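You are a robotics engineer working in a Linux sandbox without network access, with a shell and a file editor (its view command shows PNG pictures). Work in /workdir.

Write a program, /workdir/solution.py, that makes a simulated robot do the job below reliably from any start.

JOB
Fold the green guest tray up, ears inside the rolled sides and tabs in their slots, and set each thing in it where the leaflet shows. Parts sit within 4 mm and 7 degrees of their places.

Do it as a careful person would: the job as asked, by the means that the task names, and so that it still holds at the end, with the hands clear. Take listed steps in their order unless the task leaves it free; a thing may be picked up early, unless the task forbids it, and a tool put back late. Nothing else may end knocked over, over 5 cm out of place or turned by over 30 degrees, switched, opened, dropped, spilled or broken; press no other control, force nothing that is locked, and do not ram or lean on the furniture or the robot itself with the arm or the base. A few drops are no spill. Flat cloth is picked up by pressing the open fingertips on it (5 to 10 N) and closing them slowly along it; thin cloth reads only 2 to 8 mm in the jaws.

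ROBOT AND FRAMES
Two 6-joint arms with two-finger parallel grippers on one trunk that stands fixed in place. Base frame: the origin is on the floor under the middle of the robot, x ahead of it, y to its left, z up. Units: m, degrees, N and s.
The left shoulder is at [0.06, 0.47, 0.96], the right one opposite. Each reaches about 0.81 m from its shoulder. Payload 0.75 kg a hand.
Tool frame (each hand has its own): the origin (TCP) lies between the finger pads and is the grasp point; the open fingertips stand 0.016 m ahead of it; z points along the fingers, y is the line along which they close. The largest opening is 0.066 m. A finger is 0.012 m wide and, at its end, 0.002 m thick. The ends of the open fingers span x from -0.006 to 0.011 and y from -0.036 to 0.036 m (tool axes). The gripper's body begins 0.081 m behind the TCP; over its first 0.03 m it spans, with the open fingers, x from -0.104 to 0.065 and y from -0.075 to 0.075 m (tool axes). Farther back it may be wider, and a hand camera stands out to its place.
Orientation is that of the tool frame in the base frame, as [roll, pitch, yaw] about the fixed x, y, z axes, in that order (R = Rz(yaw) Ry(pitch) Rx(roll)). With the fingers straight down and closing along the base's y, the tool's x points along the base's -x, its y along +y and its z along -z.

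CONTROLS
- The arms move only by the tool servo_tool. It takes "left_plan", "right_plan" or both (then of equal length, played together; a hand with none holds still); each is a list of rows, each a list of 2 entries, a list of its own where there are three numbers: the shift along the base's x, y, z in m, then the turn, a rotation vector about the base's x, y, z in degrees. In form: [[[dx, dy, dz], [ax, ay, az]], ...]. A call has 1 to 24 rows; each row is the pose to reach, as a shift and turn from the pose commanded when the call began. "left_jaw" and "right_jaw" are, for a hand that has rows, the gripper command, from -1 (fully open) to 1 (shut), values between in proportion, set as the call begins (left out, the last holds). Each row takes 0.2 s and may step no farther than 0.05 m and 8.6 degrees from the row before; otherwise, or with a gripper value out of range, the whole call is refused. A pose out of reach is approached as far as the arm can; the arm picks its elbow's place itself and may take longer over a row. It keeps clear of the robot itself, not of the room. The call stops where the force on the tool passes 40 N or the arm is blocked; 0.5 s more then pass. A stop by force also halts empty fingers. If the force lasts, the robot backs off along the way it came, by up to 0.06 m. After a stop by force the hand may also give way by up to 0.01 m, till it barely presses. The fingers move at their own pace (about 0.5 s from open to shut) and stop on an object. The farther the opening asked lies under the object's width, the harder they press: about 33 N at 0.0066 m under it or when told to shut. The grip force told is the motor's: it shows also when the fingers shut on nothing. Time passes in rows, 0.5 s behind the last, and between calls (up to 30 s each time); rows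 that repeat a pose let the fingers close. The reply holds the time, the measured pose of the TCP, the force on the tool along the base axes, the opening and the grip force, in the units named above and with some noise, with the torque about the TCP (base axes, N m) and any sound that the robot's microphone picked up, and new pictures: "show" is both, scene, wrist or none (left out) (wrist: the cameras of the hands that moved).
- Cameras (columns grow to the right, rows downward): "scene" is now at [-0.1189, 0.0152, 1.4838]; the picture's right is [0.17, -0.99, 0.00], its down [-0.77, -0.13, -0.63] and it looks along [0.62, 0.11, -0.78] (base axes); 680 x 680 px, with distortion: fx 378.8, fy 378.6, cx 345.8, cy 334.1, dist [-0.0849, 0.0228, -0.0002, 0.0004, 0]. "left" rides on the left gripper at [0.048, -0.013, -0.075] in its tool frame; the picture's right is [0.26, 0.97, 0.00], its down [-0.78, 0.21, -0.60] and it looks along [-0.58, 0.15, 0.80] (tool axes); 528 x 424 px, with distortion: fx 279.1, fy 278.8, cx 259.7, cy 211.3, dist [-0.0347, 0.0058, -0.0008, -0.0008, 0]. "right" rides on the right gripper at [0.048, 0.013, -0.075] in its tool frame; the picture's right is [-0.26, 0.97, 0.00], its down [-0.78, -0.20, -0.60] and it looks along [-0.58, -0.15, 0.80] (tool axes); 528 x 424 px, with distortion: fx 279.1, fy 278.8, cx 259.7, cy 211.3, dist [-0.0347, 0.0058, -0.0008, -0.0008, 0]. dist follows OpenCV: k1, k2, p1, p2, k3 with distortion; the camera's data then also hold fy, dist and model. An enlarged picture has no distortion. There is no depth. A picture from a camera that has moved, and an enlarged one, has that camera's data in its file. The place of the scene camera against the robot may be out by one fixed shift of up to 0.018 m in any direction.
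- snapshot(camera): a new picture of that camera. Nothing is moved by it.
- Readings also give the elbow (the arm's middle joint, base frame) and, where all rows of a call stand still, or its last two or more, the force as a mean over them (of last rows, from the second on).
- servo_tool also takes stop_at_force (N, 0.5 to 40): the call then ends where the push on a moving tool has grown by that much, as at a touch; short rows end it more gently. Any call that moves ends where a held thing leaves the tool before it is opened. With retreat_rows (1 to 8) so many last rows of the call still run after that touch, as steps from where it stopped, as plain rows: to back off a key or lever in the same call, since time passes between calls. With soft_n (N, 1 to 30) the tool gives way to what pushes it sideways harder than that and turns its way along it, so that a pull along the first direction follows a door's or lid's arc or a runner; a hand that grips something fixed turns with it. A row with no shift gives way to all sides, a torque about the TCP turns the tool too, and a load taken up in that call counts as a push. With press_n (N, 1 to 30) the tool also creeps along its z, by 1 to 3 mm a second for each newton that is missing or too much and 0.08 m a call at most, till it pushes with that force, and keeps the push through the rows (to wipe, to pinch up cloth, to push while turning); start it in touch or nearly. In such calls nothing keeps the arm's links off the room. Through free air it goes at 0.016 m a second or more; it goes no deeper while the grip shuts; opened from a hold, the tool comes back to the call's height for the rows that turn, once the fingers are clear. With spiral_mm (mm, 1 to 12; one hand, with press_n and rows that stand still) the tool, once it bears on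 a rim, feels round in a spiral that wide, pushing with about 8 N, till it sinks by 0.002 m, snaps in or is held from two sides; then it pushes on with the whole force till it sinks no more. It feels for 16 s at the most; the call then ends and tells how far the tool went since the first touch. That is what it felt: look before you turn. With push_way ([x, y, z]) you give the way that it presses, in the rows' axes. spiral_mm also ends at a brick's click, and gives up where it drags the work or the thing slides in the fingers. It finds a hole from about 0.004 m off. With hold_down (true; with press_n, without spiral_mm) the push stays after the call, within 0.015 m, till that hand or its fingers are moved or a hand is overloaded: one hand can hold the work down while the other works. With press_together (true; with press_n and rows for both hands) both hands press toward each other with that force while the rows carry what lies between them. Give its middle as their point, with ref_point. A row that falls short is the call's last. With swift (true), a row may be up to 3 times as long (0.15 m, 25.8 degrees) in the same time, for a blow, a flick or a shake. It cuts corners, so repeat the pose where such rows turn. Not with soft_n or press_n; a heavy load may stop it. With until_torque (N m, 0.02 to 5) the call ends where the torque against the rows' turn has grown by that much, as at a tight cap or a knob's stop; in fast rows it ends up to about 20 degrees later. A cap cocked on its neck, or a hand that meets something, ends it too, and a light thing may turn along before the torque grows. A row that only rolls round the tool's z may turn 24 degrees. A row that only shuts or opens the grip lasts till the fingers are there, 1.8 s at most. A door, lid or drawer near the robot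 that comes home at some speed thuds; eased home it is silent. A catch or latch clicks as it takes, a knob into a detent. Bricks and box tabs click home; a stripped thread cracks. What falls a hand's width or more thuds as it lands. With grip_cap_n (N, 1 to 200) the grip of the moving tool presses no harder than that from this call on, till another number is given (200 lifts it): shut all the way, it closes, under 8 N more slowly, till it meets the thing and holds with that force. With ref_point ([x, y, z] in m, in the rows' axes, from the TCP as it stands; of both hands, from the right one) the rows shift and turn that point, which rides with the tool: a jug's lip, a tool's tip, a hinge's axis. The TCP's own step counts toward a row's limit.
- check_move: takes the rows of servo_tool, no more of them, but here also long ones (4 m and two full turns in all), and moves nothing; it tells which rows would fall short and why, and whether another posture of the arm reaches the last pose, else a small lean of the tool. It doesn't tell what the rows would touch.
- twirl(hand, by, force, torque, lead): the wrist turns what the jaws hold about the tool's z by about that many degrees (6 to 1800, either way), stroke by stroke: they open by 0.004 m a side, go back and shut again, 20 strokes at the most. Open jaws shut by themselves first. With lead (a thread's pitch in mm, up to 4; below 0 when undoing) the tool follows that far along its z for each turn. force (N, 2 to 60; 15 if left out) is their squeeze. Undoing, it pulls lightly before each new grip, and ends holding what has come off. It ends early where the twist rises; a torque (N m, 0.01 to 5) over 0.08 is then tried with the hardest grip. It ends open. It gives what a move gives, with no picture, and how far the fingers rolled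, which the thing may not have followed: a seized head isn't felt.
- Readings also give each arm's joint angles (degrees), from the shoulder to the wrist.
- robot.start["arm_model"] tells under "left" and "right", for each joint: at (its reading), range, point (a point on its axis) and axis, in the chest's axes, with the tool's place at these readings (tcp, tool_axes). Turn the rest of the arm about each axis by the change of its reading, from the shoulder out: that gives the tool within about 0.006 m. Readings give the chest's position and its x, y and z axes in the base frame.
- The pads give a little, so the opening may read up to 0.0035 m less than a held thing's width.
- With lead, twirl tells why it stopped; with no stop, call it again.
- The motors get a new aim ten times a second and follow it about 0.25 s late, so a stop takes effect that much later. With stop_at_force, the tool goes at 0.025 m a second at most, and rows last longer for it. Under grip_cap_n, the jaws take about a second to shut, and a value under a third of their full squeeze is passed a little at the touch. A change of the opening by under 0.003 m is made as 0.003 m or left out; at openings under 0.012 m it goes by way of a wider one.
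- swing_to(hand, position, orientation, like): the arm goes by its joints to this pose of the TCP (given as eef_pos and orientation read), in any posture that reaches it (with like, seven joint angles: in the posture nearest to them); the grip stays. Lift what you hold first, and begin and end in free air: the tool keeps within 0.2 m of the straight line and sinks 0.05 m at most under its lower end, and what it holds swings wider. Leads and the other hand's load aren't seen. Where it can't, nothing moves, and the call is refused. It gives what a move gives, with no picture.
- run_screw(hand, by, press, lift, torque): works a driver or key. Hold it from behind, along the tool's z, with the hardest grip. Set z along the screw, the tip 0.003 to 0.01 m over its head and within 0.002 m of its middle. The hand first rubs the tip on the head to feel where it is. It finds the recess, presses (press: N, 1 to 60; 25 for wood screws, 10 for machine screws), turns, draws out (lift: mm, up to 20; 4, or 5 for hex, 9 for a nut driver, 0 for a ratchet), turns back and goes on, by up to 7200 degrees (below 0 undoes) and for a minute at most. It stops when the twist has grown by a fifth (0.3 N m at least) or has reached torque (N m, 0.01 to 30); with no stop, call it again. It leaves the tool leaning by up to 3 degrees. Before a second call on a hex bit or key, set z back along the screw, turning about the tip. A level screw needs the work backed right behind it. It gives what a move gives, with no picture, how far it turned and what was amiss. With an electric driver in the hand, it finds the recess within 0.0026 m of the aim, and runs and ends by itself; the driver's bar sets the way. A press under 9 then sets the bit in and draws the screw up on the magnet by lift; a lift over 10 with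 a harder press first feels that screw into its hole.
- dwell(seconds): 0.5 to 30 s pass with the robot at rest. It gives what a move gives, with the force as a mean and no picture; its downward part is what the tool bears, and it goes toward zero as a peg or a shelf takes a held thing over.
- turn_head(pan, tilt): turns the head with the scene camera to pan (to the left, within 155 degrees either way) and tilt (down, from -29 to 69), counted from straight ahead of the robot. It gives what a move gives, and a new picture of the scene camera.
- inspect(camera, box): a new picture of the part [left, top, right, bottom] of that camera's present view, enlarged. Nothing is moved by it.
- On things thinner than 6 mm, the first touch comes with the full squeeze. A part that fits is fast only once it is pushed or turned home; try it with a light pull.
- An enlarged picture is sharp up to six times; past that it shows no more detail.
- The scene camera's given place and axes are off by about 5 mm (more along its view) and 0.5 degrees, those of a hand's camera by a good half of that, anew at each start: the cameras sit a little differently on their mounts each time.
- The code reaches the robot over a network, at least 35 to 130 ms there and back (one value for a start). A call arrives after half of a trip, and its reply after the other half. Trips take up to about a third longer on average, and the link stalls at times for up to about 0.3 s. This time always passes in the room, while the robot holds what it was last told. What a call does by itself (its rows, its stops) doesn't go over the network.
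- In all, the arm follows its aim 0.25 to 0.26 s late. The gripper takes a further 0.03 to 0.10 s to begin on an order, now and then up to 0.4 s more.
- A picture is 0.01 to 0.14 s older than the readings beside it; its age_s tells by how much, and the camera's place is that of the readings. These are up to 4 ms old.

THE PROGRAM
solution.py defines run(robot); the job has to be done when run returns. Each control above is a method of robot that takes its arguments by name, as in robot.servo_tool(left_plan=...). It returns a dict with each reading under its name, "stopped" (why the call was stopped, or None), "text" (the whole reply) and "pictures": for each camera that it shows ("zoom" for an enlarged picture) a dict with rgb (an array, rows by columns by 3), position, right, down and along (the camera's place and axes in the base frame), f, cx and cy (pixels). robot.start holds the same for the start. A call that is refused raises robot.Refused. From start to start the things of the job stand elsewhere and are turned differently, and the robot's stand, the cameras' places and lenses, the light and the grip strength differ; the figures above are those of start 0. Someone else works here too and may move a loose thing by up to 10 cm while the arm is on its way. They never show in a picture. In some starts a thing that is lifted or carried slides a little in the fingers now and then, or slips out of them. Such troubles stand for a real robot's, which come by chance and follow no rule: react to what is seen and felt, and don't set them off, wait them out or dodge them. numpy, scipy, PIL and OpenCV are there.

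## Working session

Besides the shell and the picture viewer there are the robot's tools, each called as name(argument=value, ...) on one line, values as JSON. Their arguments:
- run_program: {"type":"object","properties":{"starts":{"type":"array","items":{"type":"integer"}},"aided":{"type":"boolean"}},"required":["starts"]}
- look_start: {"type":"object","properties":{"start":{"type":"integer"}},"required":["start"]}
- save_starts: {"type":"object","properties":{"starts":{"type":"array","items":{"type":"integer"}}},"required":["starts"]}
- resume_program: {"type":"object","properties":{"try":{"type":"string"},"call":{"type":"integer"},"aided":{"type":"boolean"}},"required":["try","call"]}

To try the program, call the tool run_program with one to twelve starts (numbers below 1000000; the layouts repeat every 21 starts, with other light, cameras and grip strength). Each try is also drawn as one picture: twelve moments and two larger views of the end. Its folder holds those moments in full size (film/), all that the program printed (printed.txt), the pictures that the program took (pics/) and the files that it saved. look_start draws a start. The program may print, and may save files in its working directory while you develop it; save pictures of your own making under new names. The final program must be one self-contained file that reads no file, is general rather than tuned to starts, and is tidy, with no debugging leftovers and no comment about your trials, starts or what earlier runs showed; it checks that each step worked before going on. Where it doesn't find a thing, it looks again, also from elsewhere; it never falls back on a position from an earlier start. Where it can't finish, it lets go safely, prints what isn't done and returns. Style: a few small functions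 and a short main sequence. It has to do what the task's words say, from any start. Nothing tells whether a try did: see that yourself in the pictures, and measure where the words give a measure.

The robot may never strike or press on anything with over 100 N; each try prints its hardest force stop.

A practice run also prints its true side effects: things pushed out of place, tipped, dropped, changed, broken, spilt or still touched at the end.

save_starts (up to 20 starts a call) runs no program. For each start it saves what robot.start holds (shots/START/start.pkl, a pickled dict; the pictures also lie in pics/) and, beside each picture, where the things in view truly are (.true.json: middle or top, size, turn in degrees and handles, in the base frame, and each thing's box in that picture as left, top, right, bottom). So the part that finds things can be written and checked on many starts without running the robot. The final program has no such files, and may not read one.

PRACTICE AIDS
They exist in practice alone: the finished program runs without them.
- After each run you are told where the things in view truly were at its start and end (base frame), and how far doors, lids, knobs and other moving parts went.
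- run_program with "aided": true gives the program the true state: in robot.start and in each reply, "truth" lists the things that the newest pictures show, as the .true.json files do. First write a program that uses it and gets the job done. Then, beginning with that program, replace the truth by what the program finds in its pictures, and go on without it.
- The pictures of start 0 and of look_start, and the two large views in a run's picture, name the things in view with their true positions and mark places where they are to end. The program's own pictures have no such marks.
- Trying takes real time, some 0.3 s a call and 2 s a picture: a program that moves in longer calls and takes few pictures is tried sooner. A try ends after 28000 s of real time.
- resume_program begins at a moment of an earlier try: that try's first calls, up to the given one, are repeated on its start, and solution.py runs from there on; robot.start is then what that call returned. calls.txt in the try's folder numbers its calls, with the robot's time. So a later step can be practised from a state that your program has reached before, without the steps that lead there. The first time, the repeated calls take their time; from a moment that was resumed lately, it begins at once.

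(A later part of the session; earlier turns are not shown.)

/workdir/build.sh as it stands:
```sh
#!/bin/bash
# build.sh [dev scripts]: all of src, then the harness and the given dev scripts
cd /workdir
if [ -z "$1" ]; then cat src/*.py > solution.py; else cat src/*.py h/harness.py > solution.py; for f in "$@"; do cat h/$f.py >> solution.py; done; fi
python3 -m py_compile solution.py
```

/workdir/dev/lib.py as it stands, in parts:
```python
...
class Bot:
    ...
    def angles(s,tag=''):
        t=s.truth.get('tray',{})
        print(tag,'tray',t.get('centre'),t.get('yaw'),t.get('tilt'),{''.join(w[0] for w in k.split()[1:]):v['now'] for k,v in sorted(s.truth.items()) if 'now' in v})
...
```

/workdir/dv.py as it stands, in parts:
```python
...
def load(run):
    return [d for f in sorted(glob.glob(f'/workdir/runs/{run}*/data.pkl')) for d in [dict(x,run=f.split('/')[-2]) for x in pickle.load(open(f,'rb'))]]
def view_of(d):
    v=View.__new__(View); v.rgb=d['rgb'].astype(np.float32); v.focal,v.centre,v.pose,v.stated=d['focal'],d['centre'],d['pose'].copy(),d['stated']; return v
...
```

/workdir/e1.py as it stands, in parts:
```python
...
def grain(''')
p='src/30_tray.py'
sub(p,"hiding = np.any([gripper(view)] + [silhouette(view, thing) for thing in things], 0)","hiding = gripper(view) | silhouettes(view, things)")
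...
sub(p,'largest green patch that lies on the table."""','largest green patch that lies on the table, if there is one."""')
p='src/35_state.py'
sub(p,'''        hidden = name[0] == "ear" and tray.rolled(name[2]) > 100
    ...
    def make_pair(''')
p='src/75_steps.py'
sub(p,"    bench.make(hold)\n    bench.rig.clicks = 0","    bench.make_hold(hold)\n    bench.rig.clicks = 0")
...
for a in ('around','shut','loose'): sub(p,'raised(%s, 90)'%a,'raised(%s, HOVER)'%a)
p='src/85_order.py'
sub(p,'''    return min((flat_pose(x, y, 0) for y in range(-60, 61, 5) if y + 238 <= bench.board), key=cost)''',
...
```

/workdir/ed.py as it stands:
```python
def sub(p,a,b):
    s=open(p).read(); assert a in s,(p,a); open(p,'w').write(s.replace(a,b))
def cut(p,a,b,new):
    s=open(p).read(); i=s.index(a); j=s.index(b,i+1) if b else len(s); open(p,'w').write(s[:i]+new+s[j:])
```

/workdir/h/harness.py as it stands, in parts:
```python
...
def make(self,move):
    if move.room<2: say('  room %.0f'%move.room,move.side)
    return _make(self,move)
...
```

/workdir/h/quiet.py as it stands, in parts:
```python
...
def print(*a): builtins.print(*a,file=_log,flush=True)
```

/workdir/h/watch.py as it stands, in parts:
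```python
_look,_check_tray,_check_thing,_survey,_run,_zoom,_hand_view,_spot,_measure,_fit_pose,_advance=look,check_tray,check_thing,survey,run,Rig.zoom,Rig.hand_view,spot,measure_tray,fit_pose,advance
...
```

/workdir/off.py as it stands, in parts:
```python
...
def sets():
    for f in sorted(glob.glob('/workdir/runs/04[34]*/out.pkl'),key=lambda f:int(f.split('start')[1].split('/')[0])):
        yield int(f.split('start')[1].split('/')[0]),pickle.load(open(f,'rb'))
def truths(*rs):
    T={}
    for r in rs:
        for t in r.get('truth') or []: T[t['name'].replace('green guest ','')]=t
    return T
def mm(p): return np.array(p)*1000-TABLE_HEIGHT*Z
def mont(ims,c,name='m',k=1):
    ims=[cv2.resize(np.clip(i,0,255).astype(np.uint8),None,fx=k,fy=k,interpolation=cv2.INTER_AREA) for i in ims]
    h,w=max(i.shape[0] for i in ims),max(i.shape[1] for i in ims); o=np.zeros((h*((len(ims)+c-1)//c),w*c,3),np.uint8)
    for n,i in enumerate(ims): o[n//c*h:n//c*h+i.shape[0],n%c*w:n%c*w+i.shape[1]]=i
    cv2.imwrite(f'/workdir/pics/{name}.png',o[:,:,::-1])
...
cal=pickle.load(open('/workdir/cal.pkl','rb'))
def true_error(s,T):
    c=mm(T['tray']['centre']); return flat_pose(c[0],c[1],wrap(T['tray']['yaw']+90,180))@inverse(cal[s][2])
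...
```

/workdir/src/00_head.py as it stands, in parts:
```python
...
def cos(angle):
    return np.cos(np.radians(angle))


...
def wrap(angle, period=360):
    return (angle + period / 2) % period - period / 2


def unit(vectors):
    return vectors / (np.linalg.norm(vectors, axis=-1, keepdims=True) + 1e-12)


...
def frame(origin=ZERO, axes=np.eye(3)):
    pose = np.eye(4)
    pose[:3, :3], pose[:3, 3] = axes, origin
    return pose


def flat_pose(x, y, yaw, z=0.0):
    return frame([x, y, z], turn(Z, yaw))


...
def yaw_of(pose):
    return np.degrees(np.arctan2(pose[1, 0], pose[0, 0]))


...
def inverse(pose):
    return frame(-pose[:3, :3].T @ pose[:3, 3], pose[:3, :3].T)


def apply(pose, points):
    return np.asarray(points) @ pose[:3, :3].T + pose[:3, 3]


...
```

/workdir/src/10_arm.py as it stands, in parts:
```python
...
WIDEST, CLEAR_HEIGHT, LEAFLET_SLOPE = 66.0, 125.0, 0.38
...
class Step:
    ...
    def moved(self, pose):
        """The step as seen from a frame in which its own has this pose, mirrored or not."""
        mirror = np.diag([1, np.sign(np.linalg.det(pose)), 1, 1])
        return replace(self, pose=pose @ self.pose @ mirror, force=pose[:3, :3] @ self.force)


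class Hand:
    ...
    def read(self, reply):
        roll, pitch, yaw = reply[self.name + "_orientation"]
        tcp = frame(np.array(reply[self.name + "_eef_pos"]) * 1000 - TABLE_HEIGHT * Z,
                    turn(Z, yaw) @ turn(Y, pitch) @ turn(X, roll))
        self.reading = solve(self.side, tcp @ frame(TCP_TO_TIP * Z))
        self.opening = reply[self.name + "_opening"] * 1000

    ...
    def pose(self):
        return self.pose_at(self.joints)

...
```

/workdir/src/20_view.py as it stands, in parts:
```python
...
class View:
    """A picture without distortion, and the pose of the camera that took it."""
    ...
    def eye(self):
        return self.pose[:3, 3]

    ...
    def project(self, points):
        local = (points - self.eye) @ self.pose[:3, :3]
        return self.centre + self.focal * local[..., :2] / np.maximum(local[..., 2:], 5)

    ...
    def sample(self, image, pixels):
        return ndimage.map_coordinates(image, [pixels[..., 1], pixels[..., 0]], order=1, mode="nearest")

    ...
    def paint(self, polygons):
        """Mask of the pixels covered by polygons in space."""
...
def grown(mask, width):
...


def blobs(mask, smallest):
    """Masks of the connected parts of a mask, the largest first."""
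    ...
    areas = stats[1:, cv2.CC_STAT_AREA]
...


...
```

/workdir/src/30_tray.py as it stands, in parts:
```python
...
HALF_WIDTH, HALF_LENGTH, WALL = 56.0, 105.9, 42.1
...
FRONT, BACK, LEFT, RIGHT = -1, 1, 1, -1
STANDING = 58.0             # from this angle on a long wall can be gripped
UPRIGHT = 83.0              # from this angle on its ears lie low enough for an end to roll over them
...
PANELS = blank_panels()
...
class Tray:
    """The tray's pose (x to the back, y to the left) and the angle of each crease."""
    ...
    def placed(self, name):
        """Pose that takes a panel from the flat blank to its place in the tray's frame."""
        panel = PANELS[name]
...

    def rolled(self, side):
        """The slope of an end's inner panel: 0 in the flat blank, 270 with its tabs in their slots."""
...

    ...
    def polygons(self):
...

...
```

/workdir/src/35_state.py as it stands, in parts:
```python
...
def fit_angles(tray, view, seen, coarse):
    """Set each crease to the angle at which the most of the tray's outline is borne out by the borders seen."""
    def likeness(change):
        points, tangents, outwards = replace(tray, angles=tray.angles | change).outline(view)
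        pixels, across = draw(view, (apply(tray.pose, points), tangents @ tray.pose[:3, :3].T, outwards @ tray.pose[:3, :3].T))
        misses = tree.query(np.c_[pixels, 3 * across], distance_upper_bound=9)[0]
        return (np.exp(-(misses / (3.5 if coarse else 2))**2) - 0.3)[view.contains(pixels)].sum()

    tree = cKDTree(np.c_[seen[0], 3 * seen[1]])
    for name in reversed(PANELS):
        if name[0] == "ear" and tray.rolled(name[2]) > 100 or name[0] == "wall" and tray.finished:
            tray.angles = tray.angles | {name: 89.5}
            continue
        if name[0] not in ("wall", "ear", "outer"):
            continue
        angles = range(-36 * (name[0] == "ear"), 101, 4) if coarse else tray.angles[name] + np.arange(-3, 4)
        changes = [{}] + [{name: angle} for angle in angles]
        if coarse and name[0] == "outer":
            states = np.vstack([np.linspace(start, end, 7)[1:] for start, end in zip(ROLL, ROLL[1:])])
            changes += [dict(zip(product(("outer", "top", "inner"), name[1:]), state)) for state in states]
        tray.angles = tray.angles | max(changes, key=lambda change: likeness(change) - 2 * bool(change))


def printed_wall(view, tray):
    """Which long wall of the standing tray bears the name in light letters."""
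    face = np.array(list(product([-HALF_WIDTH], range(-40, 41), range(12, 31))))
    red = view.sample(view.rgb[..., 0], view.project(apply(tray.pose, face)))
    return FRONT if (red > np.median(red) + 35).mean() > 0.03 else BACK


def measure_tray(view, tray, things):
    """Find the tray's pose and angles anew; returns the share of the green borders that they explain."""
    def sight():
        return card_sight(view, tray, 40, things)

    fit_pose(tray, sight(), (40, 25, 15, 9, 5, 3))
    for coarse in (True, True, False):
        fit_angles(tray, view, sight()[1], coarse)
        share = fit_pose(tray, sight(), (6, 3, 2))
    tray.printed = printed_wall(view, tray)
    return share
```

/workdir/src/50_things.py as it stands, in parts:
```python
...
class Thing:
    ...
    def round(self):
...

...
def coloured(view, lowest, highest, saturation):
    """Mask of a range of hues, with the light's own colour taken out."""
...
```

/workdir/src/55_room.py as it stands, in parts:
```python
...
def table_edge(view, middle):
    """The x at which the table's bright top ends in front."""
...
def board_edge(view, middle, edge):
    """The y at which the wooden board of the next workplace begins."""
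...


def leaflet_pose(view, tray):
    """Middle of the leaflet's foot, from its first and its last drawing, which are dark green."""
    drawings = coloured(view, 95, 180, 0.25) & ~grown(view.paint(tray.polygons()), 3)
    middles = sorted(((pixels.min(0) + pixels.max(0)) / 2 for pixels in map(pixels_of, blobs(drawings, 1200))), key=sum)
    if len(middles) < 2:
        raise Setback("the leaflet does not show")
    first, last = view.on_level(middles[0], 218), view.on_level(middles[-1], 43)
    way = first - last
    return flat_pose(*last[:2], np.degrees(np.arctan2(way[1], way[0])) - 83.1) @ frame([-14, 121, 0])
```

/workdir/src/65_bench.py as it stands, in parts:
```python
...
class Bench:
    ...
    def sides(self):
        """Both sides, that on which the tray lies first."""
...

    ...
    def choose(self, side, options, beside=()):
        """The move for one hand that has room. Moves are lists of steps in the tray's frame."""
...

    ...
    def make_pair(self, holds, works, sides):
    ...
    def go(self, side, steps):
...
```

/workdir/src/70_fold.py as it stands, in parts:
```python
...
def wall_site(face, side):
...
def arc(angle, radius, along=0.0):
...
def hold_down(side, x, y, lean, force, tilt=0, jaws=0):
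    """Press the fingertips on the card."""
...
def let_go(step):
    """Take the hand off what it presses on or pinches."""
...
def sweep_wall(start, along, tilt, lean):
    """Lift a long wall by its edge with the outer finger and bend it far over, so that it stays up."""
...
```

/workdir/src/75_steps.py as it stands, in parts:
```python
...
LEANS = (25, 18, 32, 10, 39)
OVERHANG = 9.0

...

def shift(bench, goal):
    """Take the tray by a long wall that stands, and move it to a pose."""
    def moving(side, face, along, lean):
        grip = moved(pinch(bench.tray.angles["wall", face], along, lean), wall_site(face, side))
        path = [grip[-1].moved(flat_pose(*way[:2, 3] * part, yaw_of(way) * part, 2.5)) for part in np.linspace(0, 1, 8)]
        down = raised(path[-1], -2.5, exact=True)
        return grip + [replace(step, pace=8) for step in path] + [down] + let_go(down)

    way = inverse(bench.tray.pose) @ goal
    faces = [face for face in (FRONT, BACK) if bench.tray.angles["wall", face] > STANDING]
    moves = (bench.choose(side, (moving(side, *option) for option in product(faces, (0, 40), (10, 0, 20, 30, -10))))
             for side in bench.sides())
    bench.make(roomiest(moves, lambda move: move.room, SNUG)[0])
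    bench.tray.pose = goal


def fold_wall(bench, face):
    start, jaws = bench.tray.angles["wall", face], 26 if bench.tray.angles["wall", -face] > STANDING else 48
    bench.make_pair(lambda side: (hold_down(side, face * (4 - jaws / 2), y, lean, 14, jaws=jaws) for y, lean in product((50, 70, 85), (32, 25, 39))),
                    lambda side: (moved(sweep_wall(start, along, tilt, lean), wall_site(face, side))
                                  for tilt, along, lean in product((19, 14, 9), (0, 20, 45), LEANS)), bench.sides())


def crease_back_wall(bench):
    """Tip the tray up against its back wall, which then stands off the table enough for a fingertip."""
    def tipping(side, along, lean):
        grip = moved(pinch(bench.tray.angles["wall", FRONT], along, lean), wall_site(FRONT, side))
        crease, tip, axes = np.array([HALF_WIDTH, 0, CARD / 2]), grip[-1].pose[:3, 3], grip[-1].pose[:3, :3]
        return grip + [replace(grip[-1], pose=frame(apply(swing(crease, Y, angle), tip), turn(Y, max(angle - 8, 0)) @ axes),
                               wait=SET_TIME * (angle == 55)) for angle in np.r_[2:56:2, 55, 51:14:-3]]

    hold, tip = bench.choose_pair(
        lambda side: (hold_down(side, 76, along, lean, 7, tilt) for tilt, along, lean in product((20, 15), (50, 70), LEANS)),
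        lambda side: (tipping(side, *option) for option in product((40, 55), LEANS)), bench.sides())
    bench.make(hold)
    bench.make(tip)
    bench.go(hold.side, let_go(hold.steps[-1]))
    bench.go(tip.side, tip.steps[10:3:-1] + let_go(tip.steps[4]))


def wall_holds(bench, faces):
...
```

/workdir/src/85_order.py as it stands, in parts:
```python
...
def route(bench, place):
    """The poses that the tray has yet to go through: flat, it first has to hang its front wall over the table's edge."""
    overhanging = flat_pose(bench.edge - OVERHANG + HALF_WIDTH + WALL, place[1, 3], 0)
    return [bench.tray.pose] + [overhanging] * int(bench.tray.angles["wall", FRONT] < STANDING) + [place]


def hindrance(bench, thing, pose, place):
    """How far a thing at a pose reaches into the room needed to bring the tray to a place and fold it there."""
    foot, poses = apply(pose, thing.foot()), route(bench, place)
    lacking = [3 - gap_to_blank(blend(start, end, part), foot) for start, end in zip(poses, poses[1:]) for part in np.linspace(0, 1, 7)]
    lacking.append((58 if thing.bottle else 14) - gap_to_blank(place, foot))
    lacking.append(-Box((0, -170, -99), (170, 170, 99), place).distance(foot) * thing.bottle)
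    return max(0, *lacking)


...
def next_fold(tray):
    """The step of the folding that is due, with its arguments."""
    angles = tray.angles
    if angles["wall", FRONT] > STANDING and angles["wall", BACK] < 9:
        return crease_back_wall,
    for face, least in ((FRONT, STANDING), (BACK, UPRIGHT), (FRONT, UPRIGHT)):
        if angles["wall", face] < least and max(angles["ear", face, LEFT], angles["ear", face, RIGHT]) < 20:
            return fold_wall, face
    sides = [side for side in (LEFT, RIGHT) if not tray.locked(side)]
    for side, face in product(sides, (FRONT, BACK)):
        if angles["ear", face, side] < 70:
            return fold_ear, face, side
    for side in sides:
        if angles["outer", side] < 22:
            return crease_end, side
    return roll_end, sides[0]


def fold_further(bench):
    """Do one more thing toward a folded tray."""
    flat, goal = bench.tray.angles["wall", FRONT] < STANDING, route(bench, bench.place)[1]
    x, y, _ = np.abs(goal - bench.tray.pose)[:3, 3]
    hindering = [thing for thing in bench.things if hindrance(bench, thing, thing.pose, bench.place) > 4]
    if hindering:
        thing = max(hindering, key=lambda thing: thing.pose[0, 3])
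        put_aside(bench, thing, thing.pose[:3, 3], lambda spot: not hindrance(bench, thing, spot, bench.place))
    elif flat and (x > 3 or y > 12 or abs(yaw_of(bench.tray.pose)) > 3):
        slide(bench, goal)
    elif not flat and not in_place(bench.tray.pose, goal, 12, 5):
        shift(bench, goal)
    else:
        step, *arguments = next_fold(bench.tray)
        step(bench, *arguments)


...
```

```bash
cd /workdir && cat > t50.py <<'E'
exec(open('off.py').read())
ims=[]; LAY=pickle.load(open('layouts.pkl','rb'))
for s,d in sets():
    T=truths(d['start'],d['scene'],*d['zooms']); E=true_error(s,T)
    wide=View(d['zooms'][1]['pictures']['zoom'],E@cal[s][0]); tray=Tray(E@cal[s][2]); c0=tray.pose[:3,3]
    edge=table_edge(wide,c0); board=board_edge(wide,c0,edge)
    t=T.get('guest tray leaflet')
    try: L=leaflet_pose(wide,tray)
    except Setback: L=np.eye(4)
    print(s,'edge %.1f board %.1f'%(edge,board),L[:2,3]-[edge,0],round(yaw_of(L),1),t and (apply(inverse(L),mm(t['centre'])),round(wrap(t['yaw']+90-yaw_of(L)),1)))
    im=wide.rgb.copy(); m=coloured(wide,95,180,0.25); im[m]=(255,0,0); ims.append(im[:340])
mont(ims,3,k=0.7)
E
python3 t50.py
```

```text
0 edge 349.8 board 376.0 [279.92  88.72] -1.6 None
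1 edge 350.4 board 427.0 [278.12 119.62] 2.1 None
6 edge 250.2 board 276.0 [287.14 -41.79] -0.1 (array([ 54.61,  -3.12, 148.  ]), np.float64(0.1))
7 edge 349.9 board 226.0 [272.92 -97.58] -1.8 (array([ 54.22,  -0.75, 148.  ]), np.float64(-0.2))
10 edge 349.9 board 328.0 [282.68  18.1 ] 0.1 None
11 edge 250.2 board 427.0 [271.65  99.97] 1.6 (array([ 55.02,  -5.46, 148.  ]), np.float64(0.4))
12 edge 350.0 board 326.0 [284.26  46.93] -0.4 None
13 edge 300.2 board 377.0 [266.43  22.68] 1.9 None
15 edge 300.3 board 276.0 [280.48 -27.53] -1.4 (array([ 54.33,  -2.18, 148.  ]), np.float64(-0.6))
18 edge 349.6 board 277.0 [274.82 -29.7 ] 2.8 None
19 edge 299.6 board 226.0 [276.82 -85.42] -0.9 (array([ 55.63,  -2.67, 148.  ]), np.float64(-0.1))
```

View /workdir/pics/m.png

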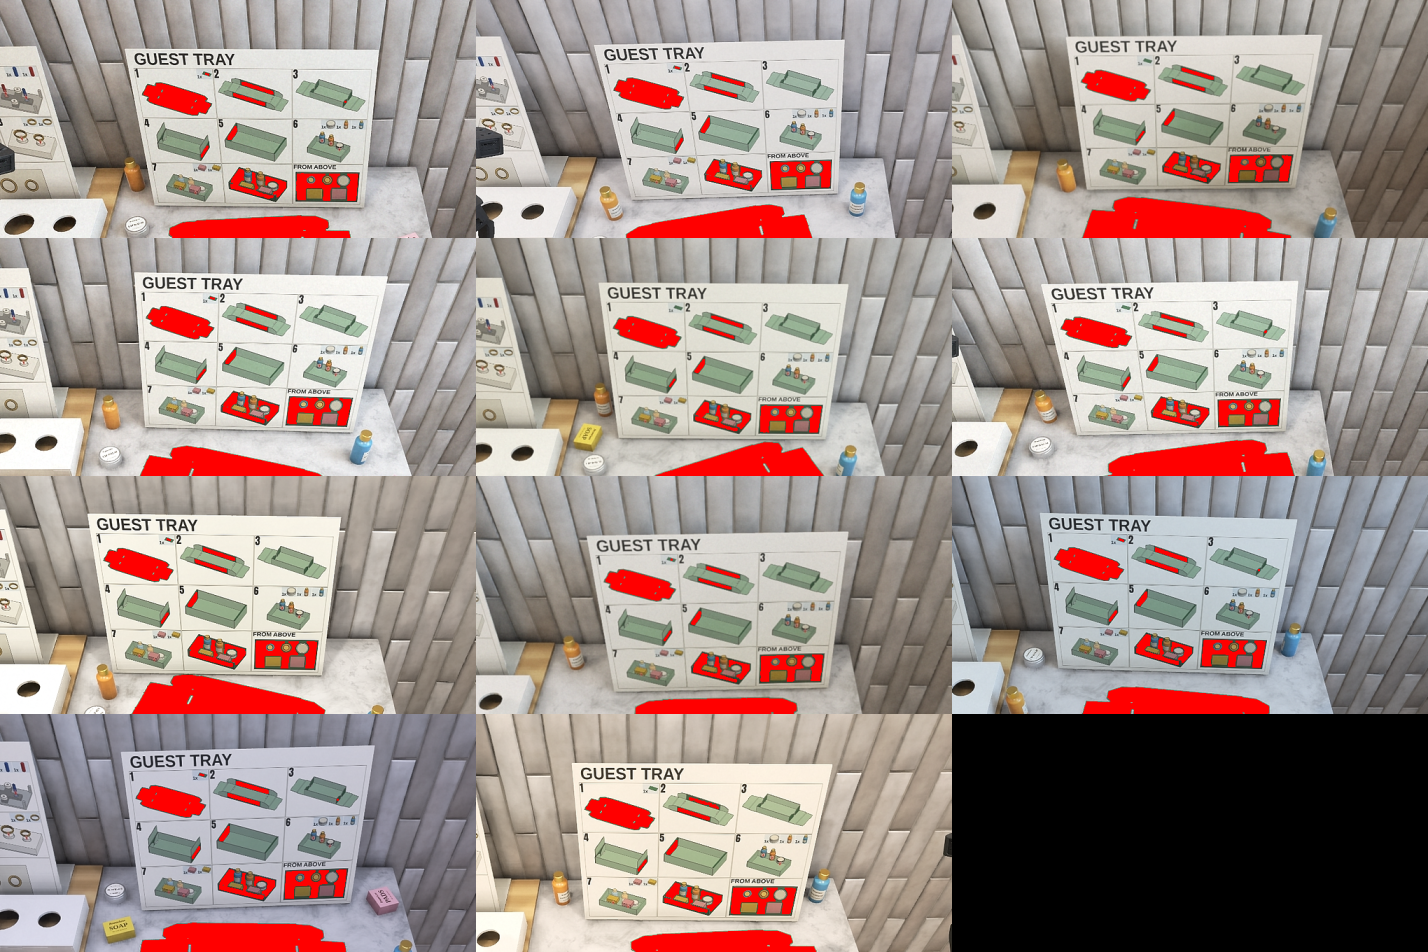

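```bash
cd /workdir && cat > t51.py <<'E'
exec(open('off.py').read())
from PIL import Image
ims=[]
for s in (9,18,4,1):
    fs=sorted(glob.glob(f'runs/067_start{s}/pics/*_zoom.json'))
    for f in fs:
        j=json.load(open(f))
        if j['f']<900: break
    j['rgb']=np.array(Image.open(f[:-4]+'png').convert('RGB')); v=View(j)
    m=coloured(v,95,180,0.25); print(s,f,j['f'],[int(b.sum()) for b in blobs(m,200)],[int(b.sum()) for b in blobs(grown(m,1),200)])
    im=v.rgb.copy(); im[m]=(255,0,0); ims+= [v.rgb[:380],im[:380]]
mont(ims,2)
E
python3 t51.py
```

```text
9 runs/067_start9/pics/069_zoom.json 727.6 [31699, 2416, 1174, 683, 426] [32864, 2753, 1495, 1247, 539]
18 runs/067_start18/pics/071_zoom.json 744.7 [30910, 2679, 1407, 1245, 508, 292, 263] [31974, 2997, 1771, 1689, 636, 426, 395, 239]
4 runs/067_start4/pics/066_zoom.json 723.8 [31620, 2608, 1442, 1308, 534, 306, 276] [32791, 2933, 1796, 1750, 664, 446, 412, 247]
1 runs/067_start1/pics/074_zoom.json 746.6 [30379, 2633, 1401, 858, 504, 384, 260, 239] [31510, 2955, 1766, 1690, 628, 392, 371, 234]
```

View /workdir/pics/m.png

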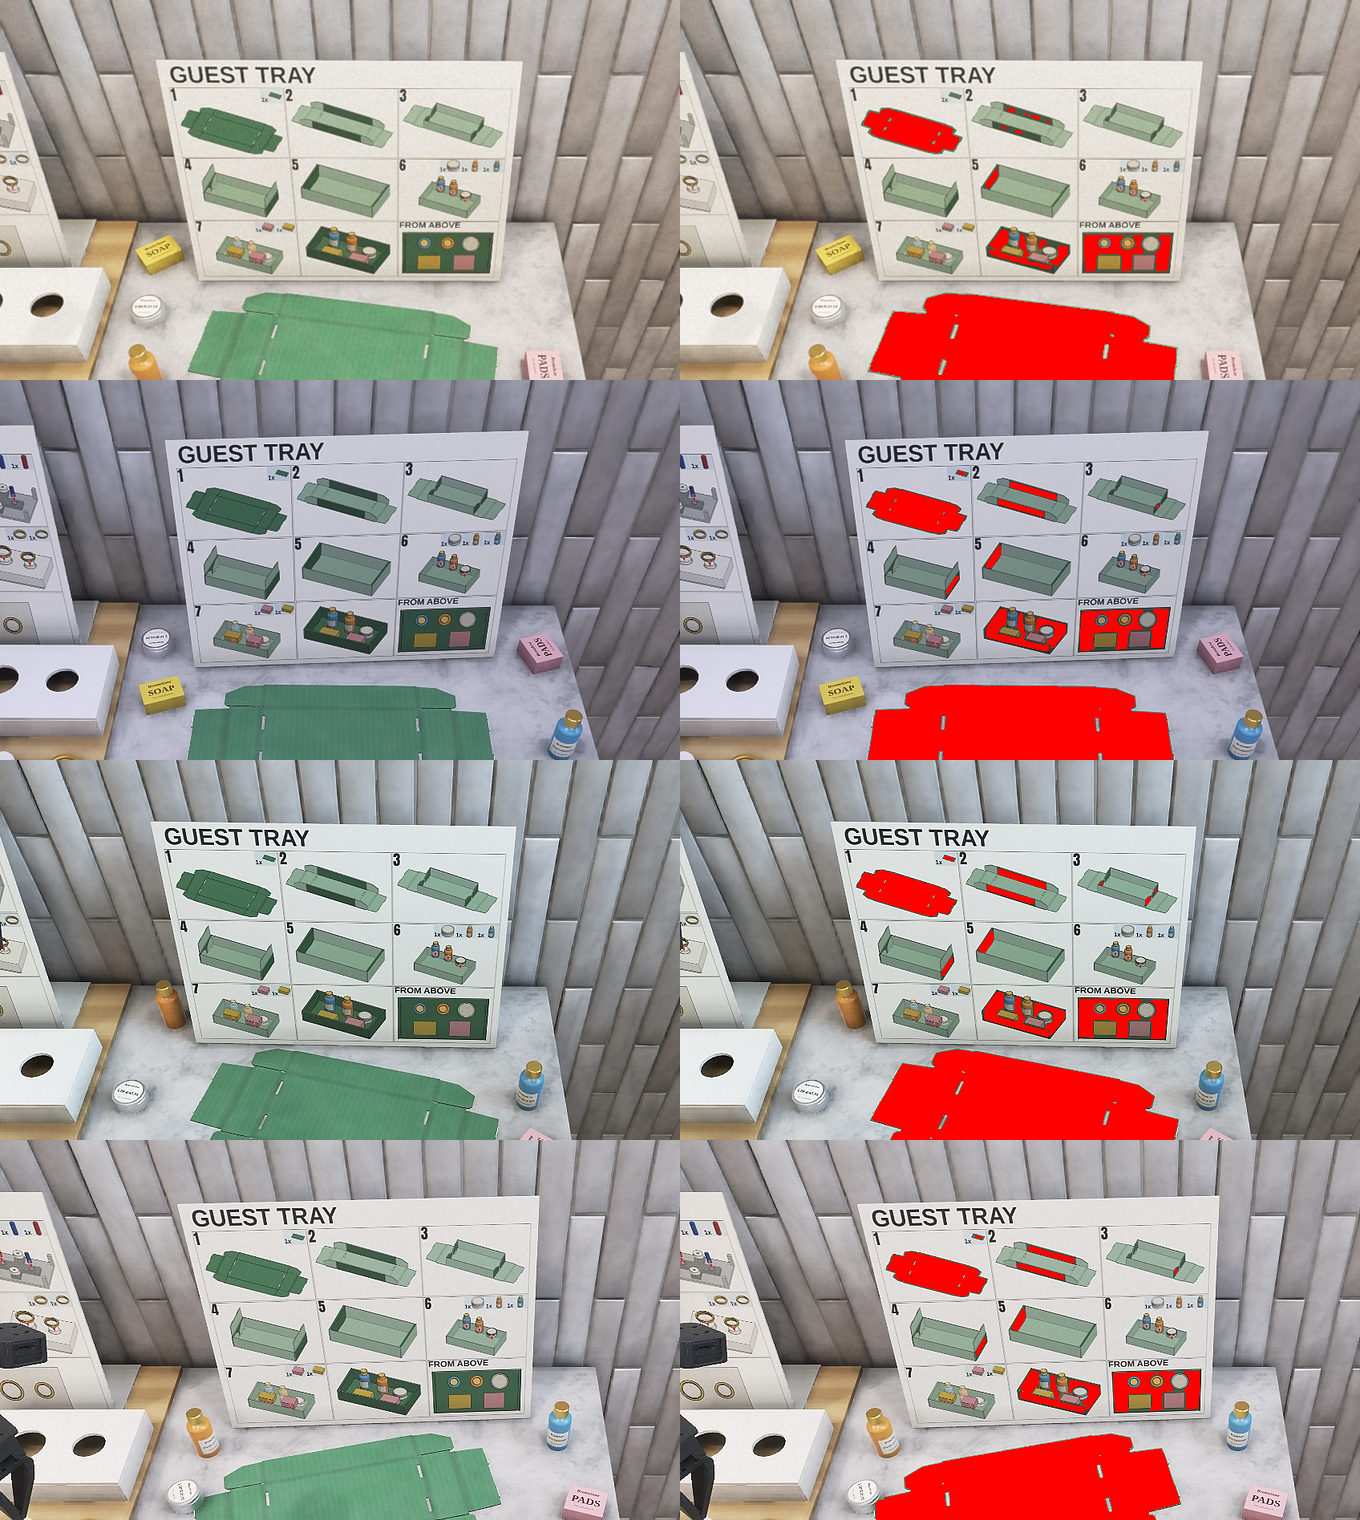

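```bash
cd /workdir && python3 - <<'E'
from ed import *
sub('src/55_room.py',"drawings = coloured(view, 95, 180, 0.25) & ~grown(view.paint(tray.polygons()), 3)","drawings = grown(coloured(view, 95, 180, 0.22), 1) & ~grown(view.paint(tray.polygons()), 6)")
sub('src/55_room.py',"blobs(drawings, 1200)","blobs(drawings, 900)")
cut('src/75_steps.py',"OVERHANG = 9.0","def shift(",'''OVERHANG = 10.0             # how far the front wall has to stick out over the table's edge to be lifted
SLIP = 1.3                  # the fingertips slip on the card, so they have to go this much farther


def slide(bench, goal):
    """Drag the flat blank to a pose under the fingertips."""
    def stroke(lean):
        press = hold_down(side, 0, 20, lean, 5, jaws=WIDEST)
        drag = replace(press[-1].moved(frame(SLIP * way)), force=2.3 * unit(way) - 5 * Z, pace=7)
        return press + [replace(press[-1], force=drag.force), drag, drag] + let_go(drag)

    way, side = apply(inverse(bench.tray.pose), goal[:3, 3]), bench.sides()[0]
    bench.make(bench.choose(side, map(stroke, (15, 25, 5, 35))))
    bench.tray.pose = goal


''')
cut('src/75_steps.py',"def fold_wall(","def crease_back_wall(",'''def fold_wall(bench, face):
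    """Hold the base down and fold a long wall up, from a point of its edge that a fingertip gets under."""
    def holds(side):
        for along, lean in product((50, 70, 85), (32, 25, 39)):
            yield hold_down(side, face * (4 - jaws / 2), along, lean, 14, jaws=jaws)

    def sweeps(side):
        site = wall_site(face, side)
        for tilt, along, lean in product((19, 14, 9), (0, 20, 45), LEANS):
            if start > CREASED or apply(bench.tray.pose @ site, arc(0, WALL, along))[0] < bench.edge - 4:
                yield moved(sweep_wall(start, along, tilt, lean), site)

    start, jaws = bench.tray.angles["wall", face], 26 if bench.tray.angles["wall", -face] > STANDING else 48
    bench.make_pair(holds, sweeps, bench.sides())


''')
sub('src/75_steps.py',"    bench.go(tip.side, tip.steps[10:3:-1] + let_go(tip.steps[4]))\n","    bench.go(tip.side, tip.steps[10:3:-1] + let_go(tip.steps[4]))\n    bench.tray.angles = bench.tray.angles | {(\"wall\", BACK): 23}\n")
sub('src/30_tray.py',"STANDING = 58.0 ","CREASED = 9.0               # from this angle on a fingertip gets under a long wall\nSTANDING = 58.0 ")
sub('src/85_order.py','angles["wall", BACK] < 9:','angles["wall", BACK] <= CREASED:')
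cut('src/85_order.py',"    overhanging = flat_pose","\n\ndef hindrance",'''    yaw = yaw_of(bench.tray.pose)
    overhanging = flat_pose(bench.edge - OVERHANG + (HALF_WIDTH + WALL) * cos(yaw), place[1, 3], yaw)
    return [bench.tray.pose] + [overhanging] * int(bench.tray.angles["wall", FRONT] < STANDING) + [place]
''')
sub('src/85_order.py',"elif flat and (x > 3 or y > 12 or abs(yaw_of(bench.tray.pose)) > 3):","elif flat and (x > 4 or y > 12):")
sub('src/35_state.py',"    for name in reversed(PANELS):\n","    for name in sorted(PANELS, key=lambda name: (name[0] != \"outer\", name[0] != \"wall\")):\n")
E
python3 t50.py; python3 t51.py
cat > t52.py <<'E'
exec(open('dv.py').read())
D=[]
for r in sys.argv[1].split(','):
    prev={}
    for d in load(r):
        if d['kind']=='scene':
            d['prev']=prev.get(d['run']); prev[d['run']]=d
            if d['prev'] and not d['tag'].startswith(('carry','slide')): D.append(d)
def angs(t): return ' '.join('%.0f'%v for k,v in t.angles.items() if k!='base')
def one(i):
    d=D[i]; v=view_of(d); T=Tray(*d['tray']); t=Tray(d['prev']['tray'][0].copy(),dict(d['prev']['tray'][1]),d.get('clicked',frozenset())); t0=time.time()
    if d['tag'].startswith('shift'): t.pose=T.pose@flat_pose(3,-3,1)
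    if d['tag'].startswith('crease_back') and EXPECT: t.angles['wall',BACK]=23
    share=measure_tray(v,t,[]); e=inverse(T.pose)@t.pose
    da=np.array([t.angles[k]-T.angles[k] for k in PANELS if k!='base'])
    bad=np.abs(da[:2]).max()>3 or np.abs(da[2:6]).max()>8 or np.abs(da[[6,9]]).max()>3 or max(abs(t.rolled(s)-T.rolled(s)) for s in (1,-1))>12 or np.abs(e[:2,3]).max()>2.5 or share<0.6
    return bad,'%d %s %s sh %.2f e %s %.1f | %s | %s p%d/%d'%(i,d['run'],d['tag'],share,e[:2,3].round(1),yaw_of(e),angs(T),angs(t),t.printed,d['flip']),np.r_[e[:2,3],yaw_of(e),da,share]
from multiprocessing import Pool
EXPECT=0
idx=list(range(len(D)))[::int(sys.argv[2])]
with Pool(2) as p: R=p.map(one,idx)
for b,s,_ in R:
    if b or len(sys.argv)>3: print(s)
E=np.array([r[2] for r in R if not r[0]]); print(len(R),len(E),'mean',E.mean(0),'\nsd',E.std(0))
E
time python3 t52.py 067,065,064 1
```

```text
0 edge 349.8 board 376.0 [279.82  87.34] -1.5 None
1 edge 350.4 board 427.0 [277.63 119.54] 2.4 None
6 edge 250.2 board 276.0 [287.04 -43.87] -0.1 (array([ 54.71,  -1.08, 148.  ]), np.float64(0.1))
7 edge 349.9 board 226.0 [272.35 -97.41] -2.0 (array([ 54.79,  -0.71, 148.  ]), np.float64(-0.0))
10 edge 349.9 board 328.0 [283.22  18.86] -0.2 None
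11 edge 250.2 board 427.0 [272.07  99.33] 1.4 (array([ 54.64,  -4.62, 148.  ]), np.float64(0.6))
12 edge 350.0 board 326.0 [284.6   44.05] -0.1 None
13 edge 300.2 board 377.0 [266.36  20.64] 1.9 None
15 edge 300.3 board 276.0 [280.94 -27.65] -1.1 (array([ 53.85,  -2.29, 148.  ]), np.float64(-0.9))
18 edge 349.6 board 277.0 [275.82 -30.5 ] 2.8 None
19 edge 299.6 board 226.0 [ 276.18 -103.02] -0.7 (array([ 56.05,  14.67, 148.  ]), np.float64(-0.3))
9 runs/067_start9/pics/069_zoom.json 727.6 [31699, 2416, 1174, 683, 426] [32864, 2753, 1495, 1247, 539]
18 runs/067_start18/pics/071_zoom.json 744.7 [30910, 2679, 1407, 1245, 508, 292, 263] [31974, 2997, 1771, 1689, 636, 426, 395, 239]
4 runs/067_start4/pics/066_zoom.json 723.8 [31620, 2608, 1442, 1308, 534, 306, 276] [32791, 2933, 1796, 1750, 664, 446, 412, 247]
1 runs/067_start1/pics/074_zoom.json 746.6 [30379, 2633, 1401, 858, 504, 384, 260, 239] [31510, 2955, 1766, 1690, 628, 392, 371, 234]
14 067_start18 crease_back_wall sh 0.88 e [-1.4  0.3] -0.3 | 82 23 -0 -0 0 0 1 -0 -0 0 -0 -0 | 83 28 1 -0 0 0 3 -0 -0 1 -0 -0 p-1/0
47 065_start13 roll_end 1 sh 0.81 e [2.2 0.8] 0.1 | 89 87 90 85 90 85 89 89 92 35 1 1 | 85 92 90 85 90 85 90 89 92 35 1 1 p1/1
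102 100 mean [-0.51  0.23 -0.08 -0.09  0.41 -0.12 -0.17 -0.02  0.03  0.2  -0.05  0.02  0.22 -0.03  0.05  0.89] 
sd [0.48 0.39 0.36 0.54 0.72 0.46 0.72 0.32 0.38 0.36 0.27 0.17 0.38 0.3  0.31 0.05]
real	4m19.291s
user	8m27.164s
sys	0m2.169s
```

```bash
cd /workdir && sed -i 's/coloured(view, 95, 180, 0.22)/coloured(view, 95, 170, 0.23)/' src/55_room.py && python3 t50.py && cat > t53.py <<'E'
exec(open('dv.py').read())
D=[d for r in sys.argv[1].split(',') for d in load(r) if d['kind']=='scene' and d['tray'][1]['wall',-1]>75]
R={}; ims=[]
for d in D:
    v=view_of(d); t=Tray(*d['tray'])
    face=np.array(list(product(-HALF_WIDTH-np.arange(10,32),range(-45,46),[0])))
    P=apply(t.pose@t.placed(('wall',FRONT)),face)
    red=v.sample(v.rgb[...,0],v.project(P)).reshape(22,91); med=np.median(red)
    f=(red>med+35).mean(); g=(red>med*1.4+5).mean()
    k=(d['run'],d['flip'],t.rolled(1)>240 and t.rolled(-1)>240)
    if k not in R: ims.append(cv2.resize(np.dstack([v.sample(v.rgb[...,c],v.project(apply(t.pose@t.placed(('wall',FRONT)),np.array(list(product(-HALF_WIDTH-np.arange(48,-6,-.5),np.arange(70,-70,-.5),[0])))))).reshape(108,280) for c in range(3)]),None,fx=1,fy=1))
    R.setdefault(k,[]).append((f,g,med))
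for k,v in R.items(): v=np.array(v); print(k,len(v),v.min(0),v.max(0))
mont(ims,5)
E
python3 t53.py 067,065,064,063,062
```

```text
0 edge 349.8 board 376.0 [279.92  88.72] -1.6 None
1 edge 350.4 board 427.0 [278.12 119.62] 2.1 None
6 edge 250.2 board 276.0 [287.01 -43.88] -0.0 (array([ 54.74,  -1.09, 148.  ]), np.float64(0.0))
7 edge 349.9 board 226.0 [272.87 -97.58] -1.7 (array([ 54.26,  -0.77, 148.  ]), np.float64(-0.3))
10 edge 349.9 board 328.0 [282.72  18.8 ] 0.0 None
11 edge 250.2 board 427.0 [272.07  99.33] 1.4 (array([ 54.64,  -4.62, 148.  ]), np.float64(0.6))
12 edge 350.0 board 326.0 [284.26  46.93] -0.4 None
13 edge 300.2 board 377.0 [266.38  21.32] 1.9 None
15 edge 300.3 board 276.0 [280.98 -26.96] -1.1 (array([ 53.83,  -2.96, 148.  ]), np.float64(-0.9))
18 edge 349.6 board 277.0 [274.8 -30.4] 2.8 None
19 edge 299.6 board 226.0 [277.32 -85.37] -1.2 (array([ 55.14,  -2.5 , 148.  ]), np.float64(0.2))
('067_start13', np.True_, False) 12 [ 0.    0.   33.76] [ 0.    0.   34.83]
('067_start18', np.False_, False) 12 [ 0.22  0.28 32.87] [ 0.24  0.3  33.92]
('065_start11', np.False_, False) 11 [ 0.24  0.27 44.28] [ 0.25  0.28 51.  ]
('065_start11', np.False_, True) 3 [ 0.    0.   45.43] [  0.24   0.28 248.36]
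('065_start13', np.True_, False) 11 [ 0.    0.   35.96] [ 0.    0.   40.51]
('065_start13', np.True_, True) 6 [ 0.    0.   34.72] [ 0.    0.   41.27]
('065_start3', np.False_, False) 12 [ 0.25  0.31 36.45] [ 0.26  0.33 37.89]
('065_start3', np.False_, True) 6 [ 0.26  0.31 38.74] [ 0.26  0.31 38.97]
('065_start5', np.False_, False) 12 [ 0.25  0.29 41.21] [ 0.26  0.3  45.23]
('065_start5', np.False_, True) 7 [ 0.26  0.29 43.85] [ 0.26  0.29 44.46]
('065_start6', np.False_, False) 13 [ 0.26  0.31 39.71] [ 0.27  0.32 46.76]
('065_start6', np.False_, True) 7 [ 0.27  0.31 46.04] [ 0.28  0.31 46.6 ]
('065_start8', np.False_, False) 11 [ 0.25  0.31 41.07] [ 0.27  0.32 45.99]
('065_start8', np.False_, True) 6 [ 0.26  0.31 44.1 ] [ 0.26  0.31 44.41]
('064_start2', np.False_, False) 2 [ 0.26  0.31 41.57] [ 0.26  0.31 41.76]
('064_start2', np.False_, True) 11 [ 0.26  0.31 42.81] [ 0.27  0.31 43.75]
('063_start2', np.False_, False) 5 [ 0.26  0.3  41.27] [ 0.27  0.31 42.59]
```

View /workdir/pics/m.png

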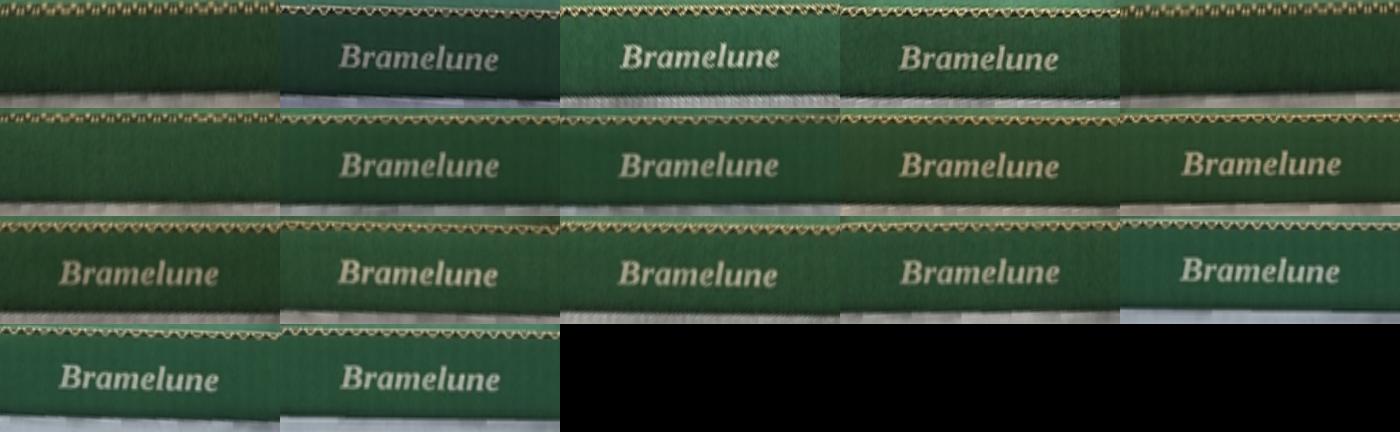

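```bash
cd /workdir && python3 - <<'E'
from ed import *
cut('src/35_state.py',"def printed_wall","def measure_tray",'''def printed_wall(view, tray):
    """Which long wall bears the name in light letters, judging by the outside of the front one."""
    face = list(product(-HALF_WIDTH - np.arange(12, 30), range(-45, 46), [0]))
    red = view.sample(view.rgb[..., 0], view.project(apply(tray.pose @ tray.placed(("wall", FRONT)), face)))
    return FRONT if (red > 1.4 * np.median(red) + 5).mean() > 0.16 else BACK


''')
E
time python3 t33.py "range(20)" fold
```

```text
0 e350 y20 mout(220,-200)r8 |S L0 |F R0 L6 |M L0 |CB R0 L2 |F R0 L9 |E R0 L3 |E R0 L3 |E L0 R1 |E L0 R1/0:box11@1 |CE L0 |CE R0 |L R0 L0 |L L0 R0 8s
1 e350 y60 tin(140,387)r8 box(160,-163)r8 |S L0 |F R0 L6 |M L0 |CB L0 R9/1:hi1@32 |F R0 L9 |E R0 L3 |E R0 L3 |E L0 R3 |E L0 R0/-1:reach@0 |CE L0 |CE R1 |L R0 L0 |L L0 R0 19s
2 e350 y0 |S R0 |F L0 R6 |M R0 |CB L0 R2 |F L0 R14 |E R0 L3 |E R0 L1/0:box9@1 |E L0 R3 |E L0 R3 |CE L0 |CE R0 |L R0 L0 |L L0 R0 6s
3 e350 y0 mout(230,-190)r8 |S L0 |F L0 R6 |M R0 |CB L0 R2 |F L0 R14 |E R0 L3 |E R0 L3 |E L0 R3 |E L0 R0/0:hand@8 |CE L0 |CE R0 |L R0 L0 |L L0 R0 6s
4 e300 y80 mout(210,-146)r8 box(80,-156)r8 |S L0 |F R0 L17 |M L0 |CB R0 L0 |F R0 L9 |E R0 L3 |E R0 L3 |E L0 R1 |E L0 R0/0:hand@8 |CE L0 |CE R1 |L R0 L0 |L L0 R0 11s
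5 e300 y-25 soap(50,218)r8 |S R0 |F L0 R6 |M R0 |CB L0 R2 |F L0 R9 |E R0 L1 |E R0 L3 |E L0 R3/0:lo4@1 |E L0 R3 |CE L0 |CE R0 |L R0 L0 |L L0 R0 6s
6 e250 y-20 |S R0 |F R0 L29 |M R0 |CB L0 R4 |F L0 R9 |E R0 L1/0:box0@1 |E R0 L3 |E L0 R0/0:hand@8 |E L0 R3 |CE L0 |CE R0 |L R0 L0 |L L0 R0 22s
7 e350 y-60 soap(90,181)r8 |S R0 |F L0 R1 |M R0 |CB R0 L9/1:hi1@32 |F L0 R9 |E R0 L3 |E R0 L3 |E L0 R3 |E L0 R1 |CE L1 |CE R0 |L R0 L0 |L L0 R0 16s
8 e300 y-15 |S R0 |F L0 R5 |M R0 |CB L0 R2 |F L0 R9 |E R0 L1/1:lo4@1 |E R0 L3 |E L0 R3/0:lo4@1 |E L0 R3 |CE L0 |CE R0 |L R0 L0 |L L0 R0 5s
9 e300 y40 loti(100,318)r8 mout(200,-202)r8 |S L0 |F R0 L8 |M L0 |CB R0 L0 |F R0 L9 |E R0 L3/1:lo4@1 |E R0 L3 |E L0 R1 |E L0 R1 |CE L0 |CE R0 |L R0 L0 |L L0 R0 11s
10 e350 y25 |S L0 |F R0 L5 |M L0 |CB R0 L2 |F R0 L9 |E R0 L3 |E R0 L3 |E L0 R1 |E L0 R1 |CE L0 |CE R0 |L R0 L0 |L L0 R0 7s
11 e250 y90 mout(210,-169)r8 box(60,-149)r8 |S L0 |F L0 R29 |M L0 |CB R0 L0 |F R0 L9 |E R0 L0/0:hand@8 |E R0 L0/0:hand@8 |E L0 R1/0:box0@1 |E L0 R3 |CE L2 |CE R1 |L R0 L0 |L L0 R0 23s
12 e350 y30 |S L3/-1:hi1@2 |F R0 L2 |M L0 |CB R0 L0 |F R0 L9 |E R0 L3 |E R0 L3 |E L0 R1 |E L0 R3 |CE L0 |CE R0 |L R0 L0 |L L0 R0 5s
13 e300 y40 mout(200,-203)r8 |S L0 |F R0 L13 |CB R0 L0 |F R0 L9 |E R0 L3/0:lo4@1 |E R0 L3 |E L0 R1 |E L0 R1 |CE L0 |CE R0 |L R0 L0 |L L0 R0 7s
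14 e350 y-30 |S R0 |F L0 R5 |M R0 |CB L0 R0 |F L0 R9 |E R0 L1 |E R0 L3 |E L0 R3 |E L0 R3 |CE L0 |CE R0 |L R0 L0 |L L0 R0 8s
15 e300 y-30 |S R0 |F L0 R6 |M R0 |CB L0 R0 |F L0 R9 |E R0 L1 |E R0 L3 |E L0 R3/1:lo4@1 |E L0 R3 |CE L0 |CE R0 |L R0 L0 |L L0 R0 5s
16 e300 y5 box(100,-234)r8 |S L0 |F R0 L9 |M L0 |CB R0 L4 |F R0 L9 |E R0 L1/0:lo4@1 |E R0 L3 |E L0 R1/1:lo4@1 |E L0 R3 |CE L0 |CE R0 |L R0 L0 |L L0 R0 11s
17 e300 y80 box(60,-161)r8 |S L0 |F R0 L6 |M L0 |CB R0 L0 |F R0 L9 |E R0 L3 |E R0 L3 |E L0 R1 |E L0 R3 |CE L0 |CE R1 |L R0 L0 |L L0 R0 9s
18 e350 y-30 |S R0 |F L0 R6 |M R0 |CB L0 R0 |F L0 R9 |E R0 L1 |E R0 L3 |E L0 R3 |E L0 R3 |CE L0 |CE R0 |L R0 L0 |L L0 R0 6s
19 e300 y-80 |S R0 |F L0 R13 |CB L0 R0 |F L0 R9 |E R0 L1 |E R0 L3 |E L0 R3 |E L0 R3 |CE L1 |CE R0 |L R0 L0 |L L0 R0 4s
real	1m40.341s
user	3m11.860s
sys	0m5.918s
```

```bash
cd /workdir && ./build.sh watch quiet
```

```text
(no output)
```

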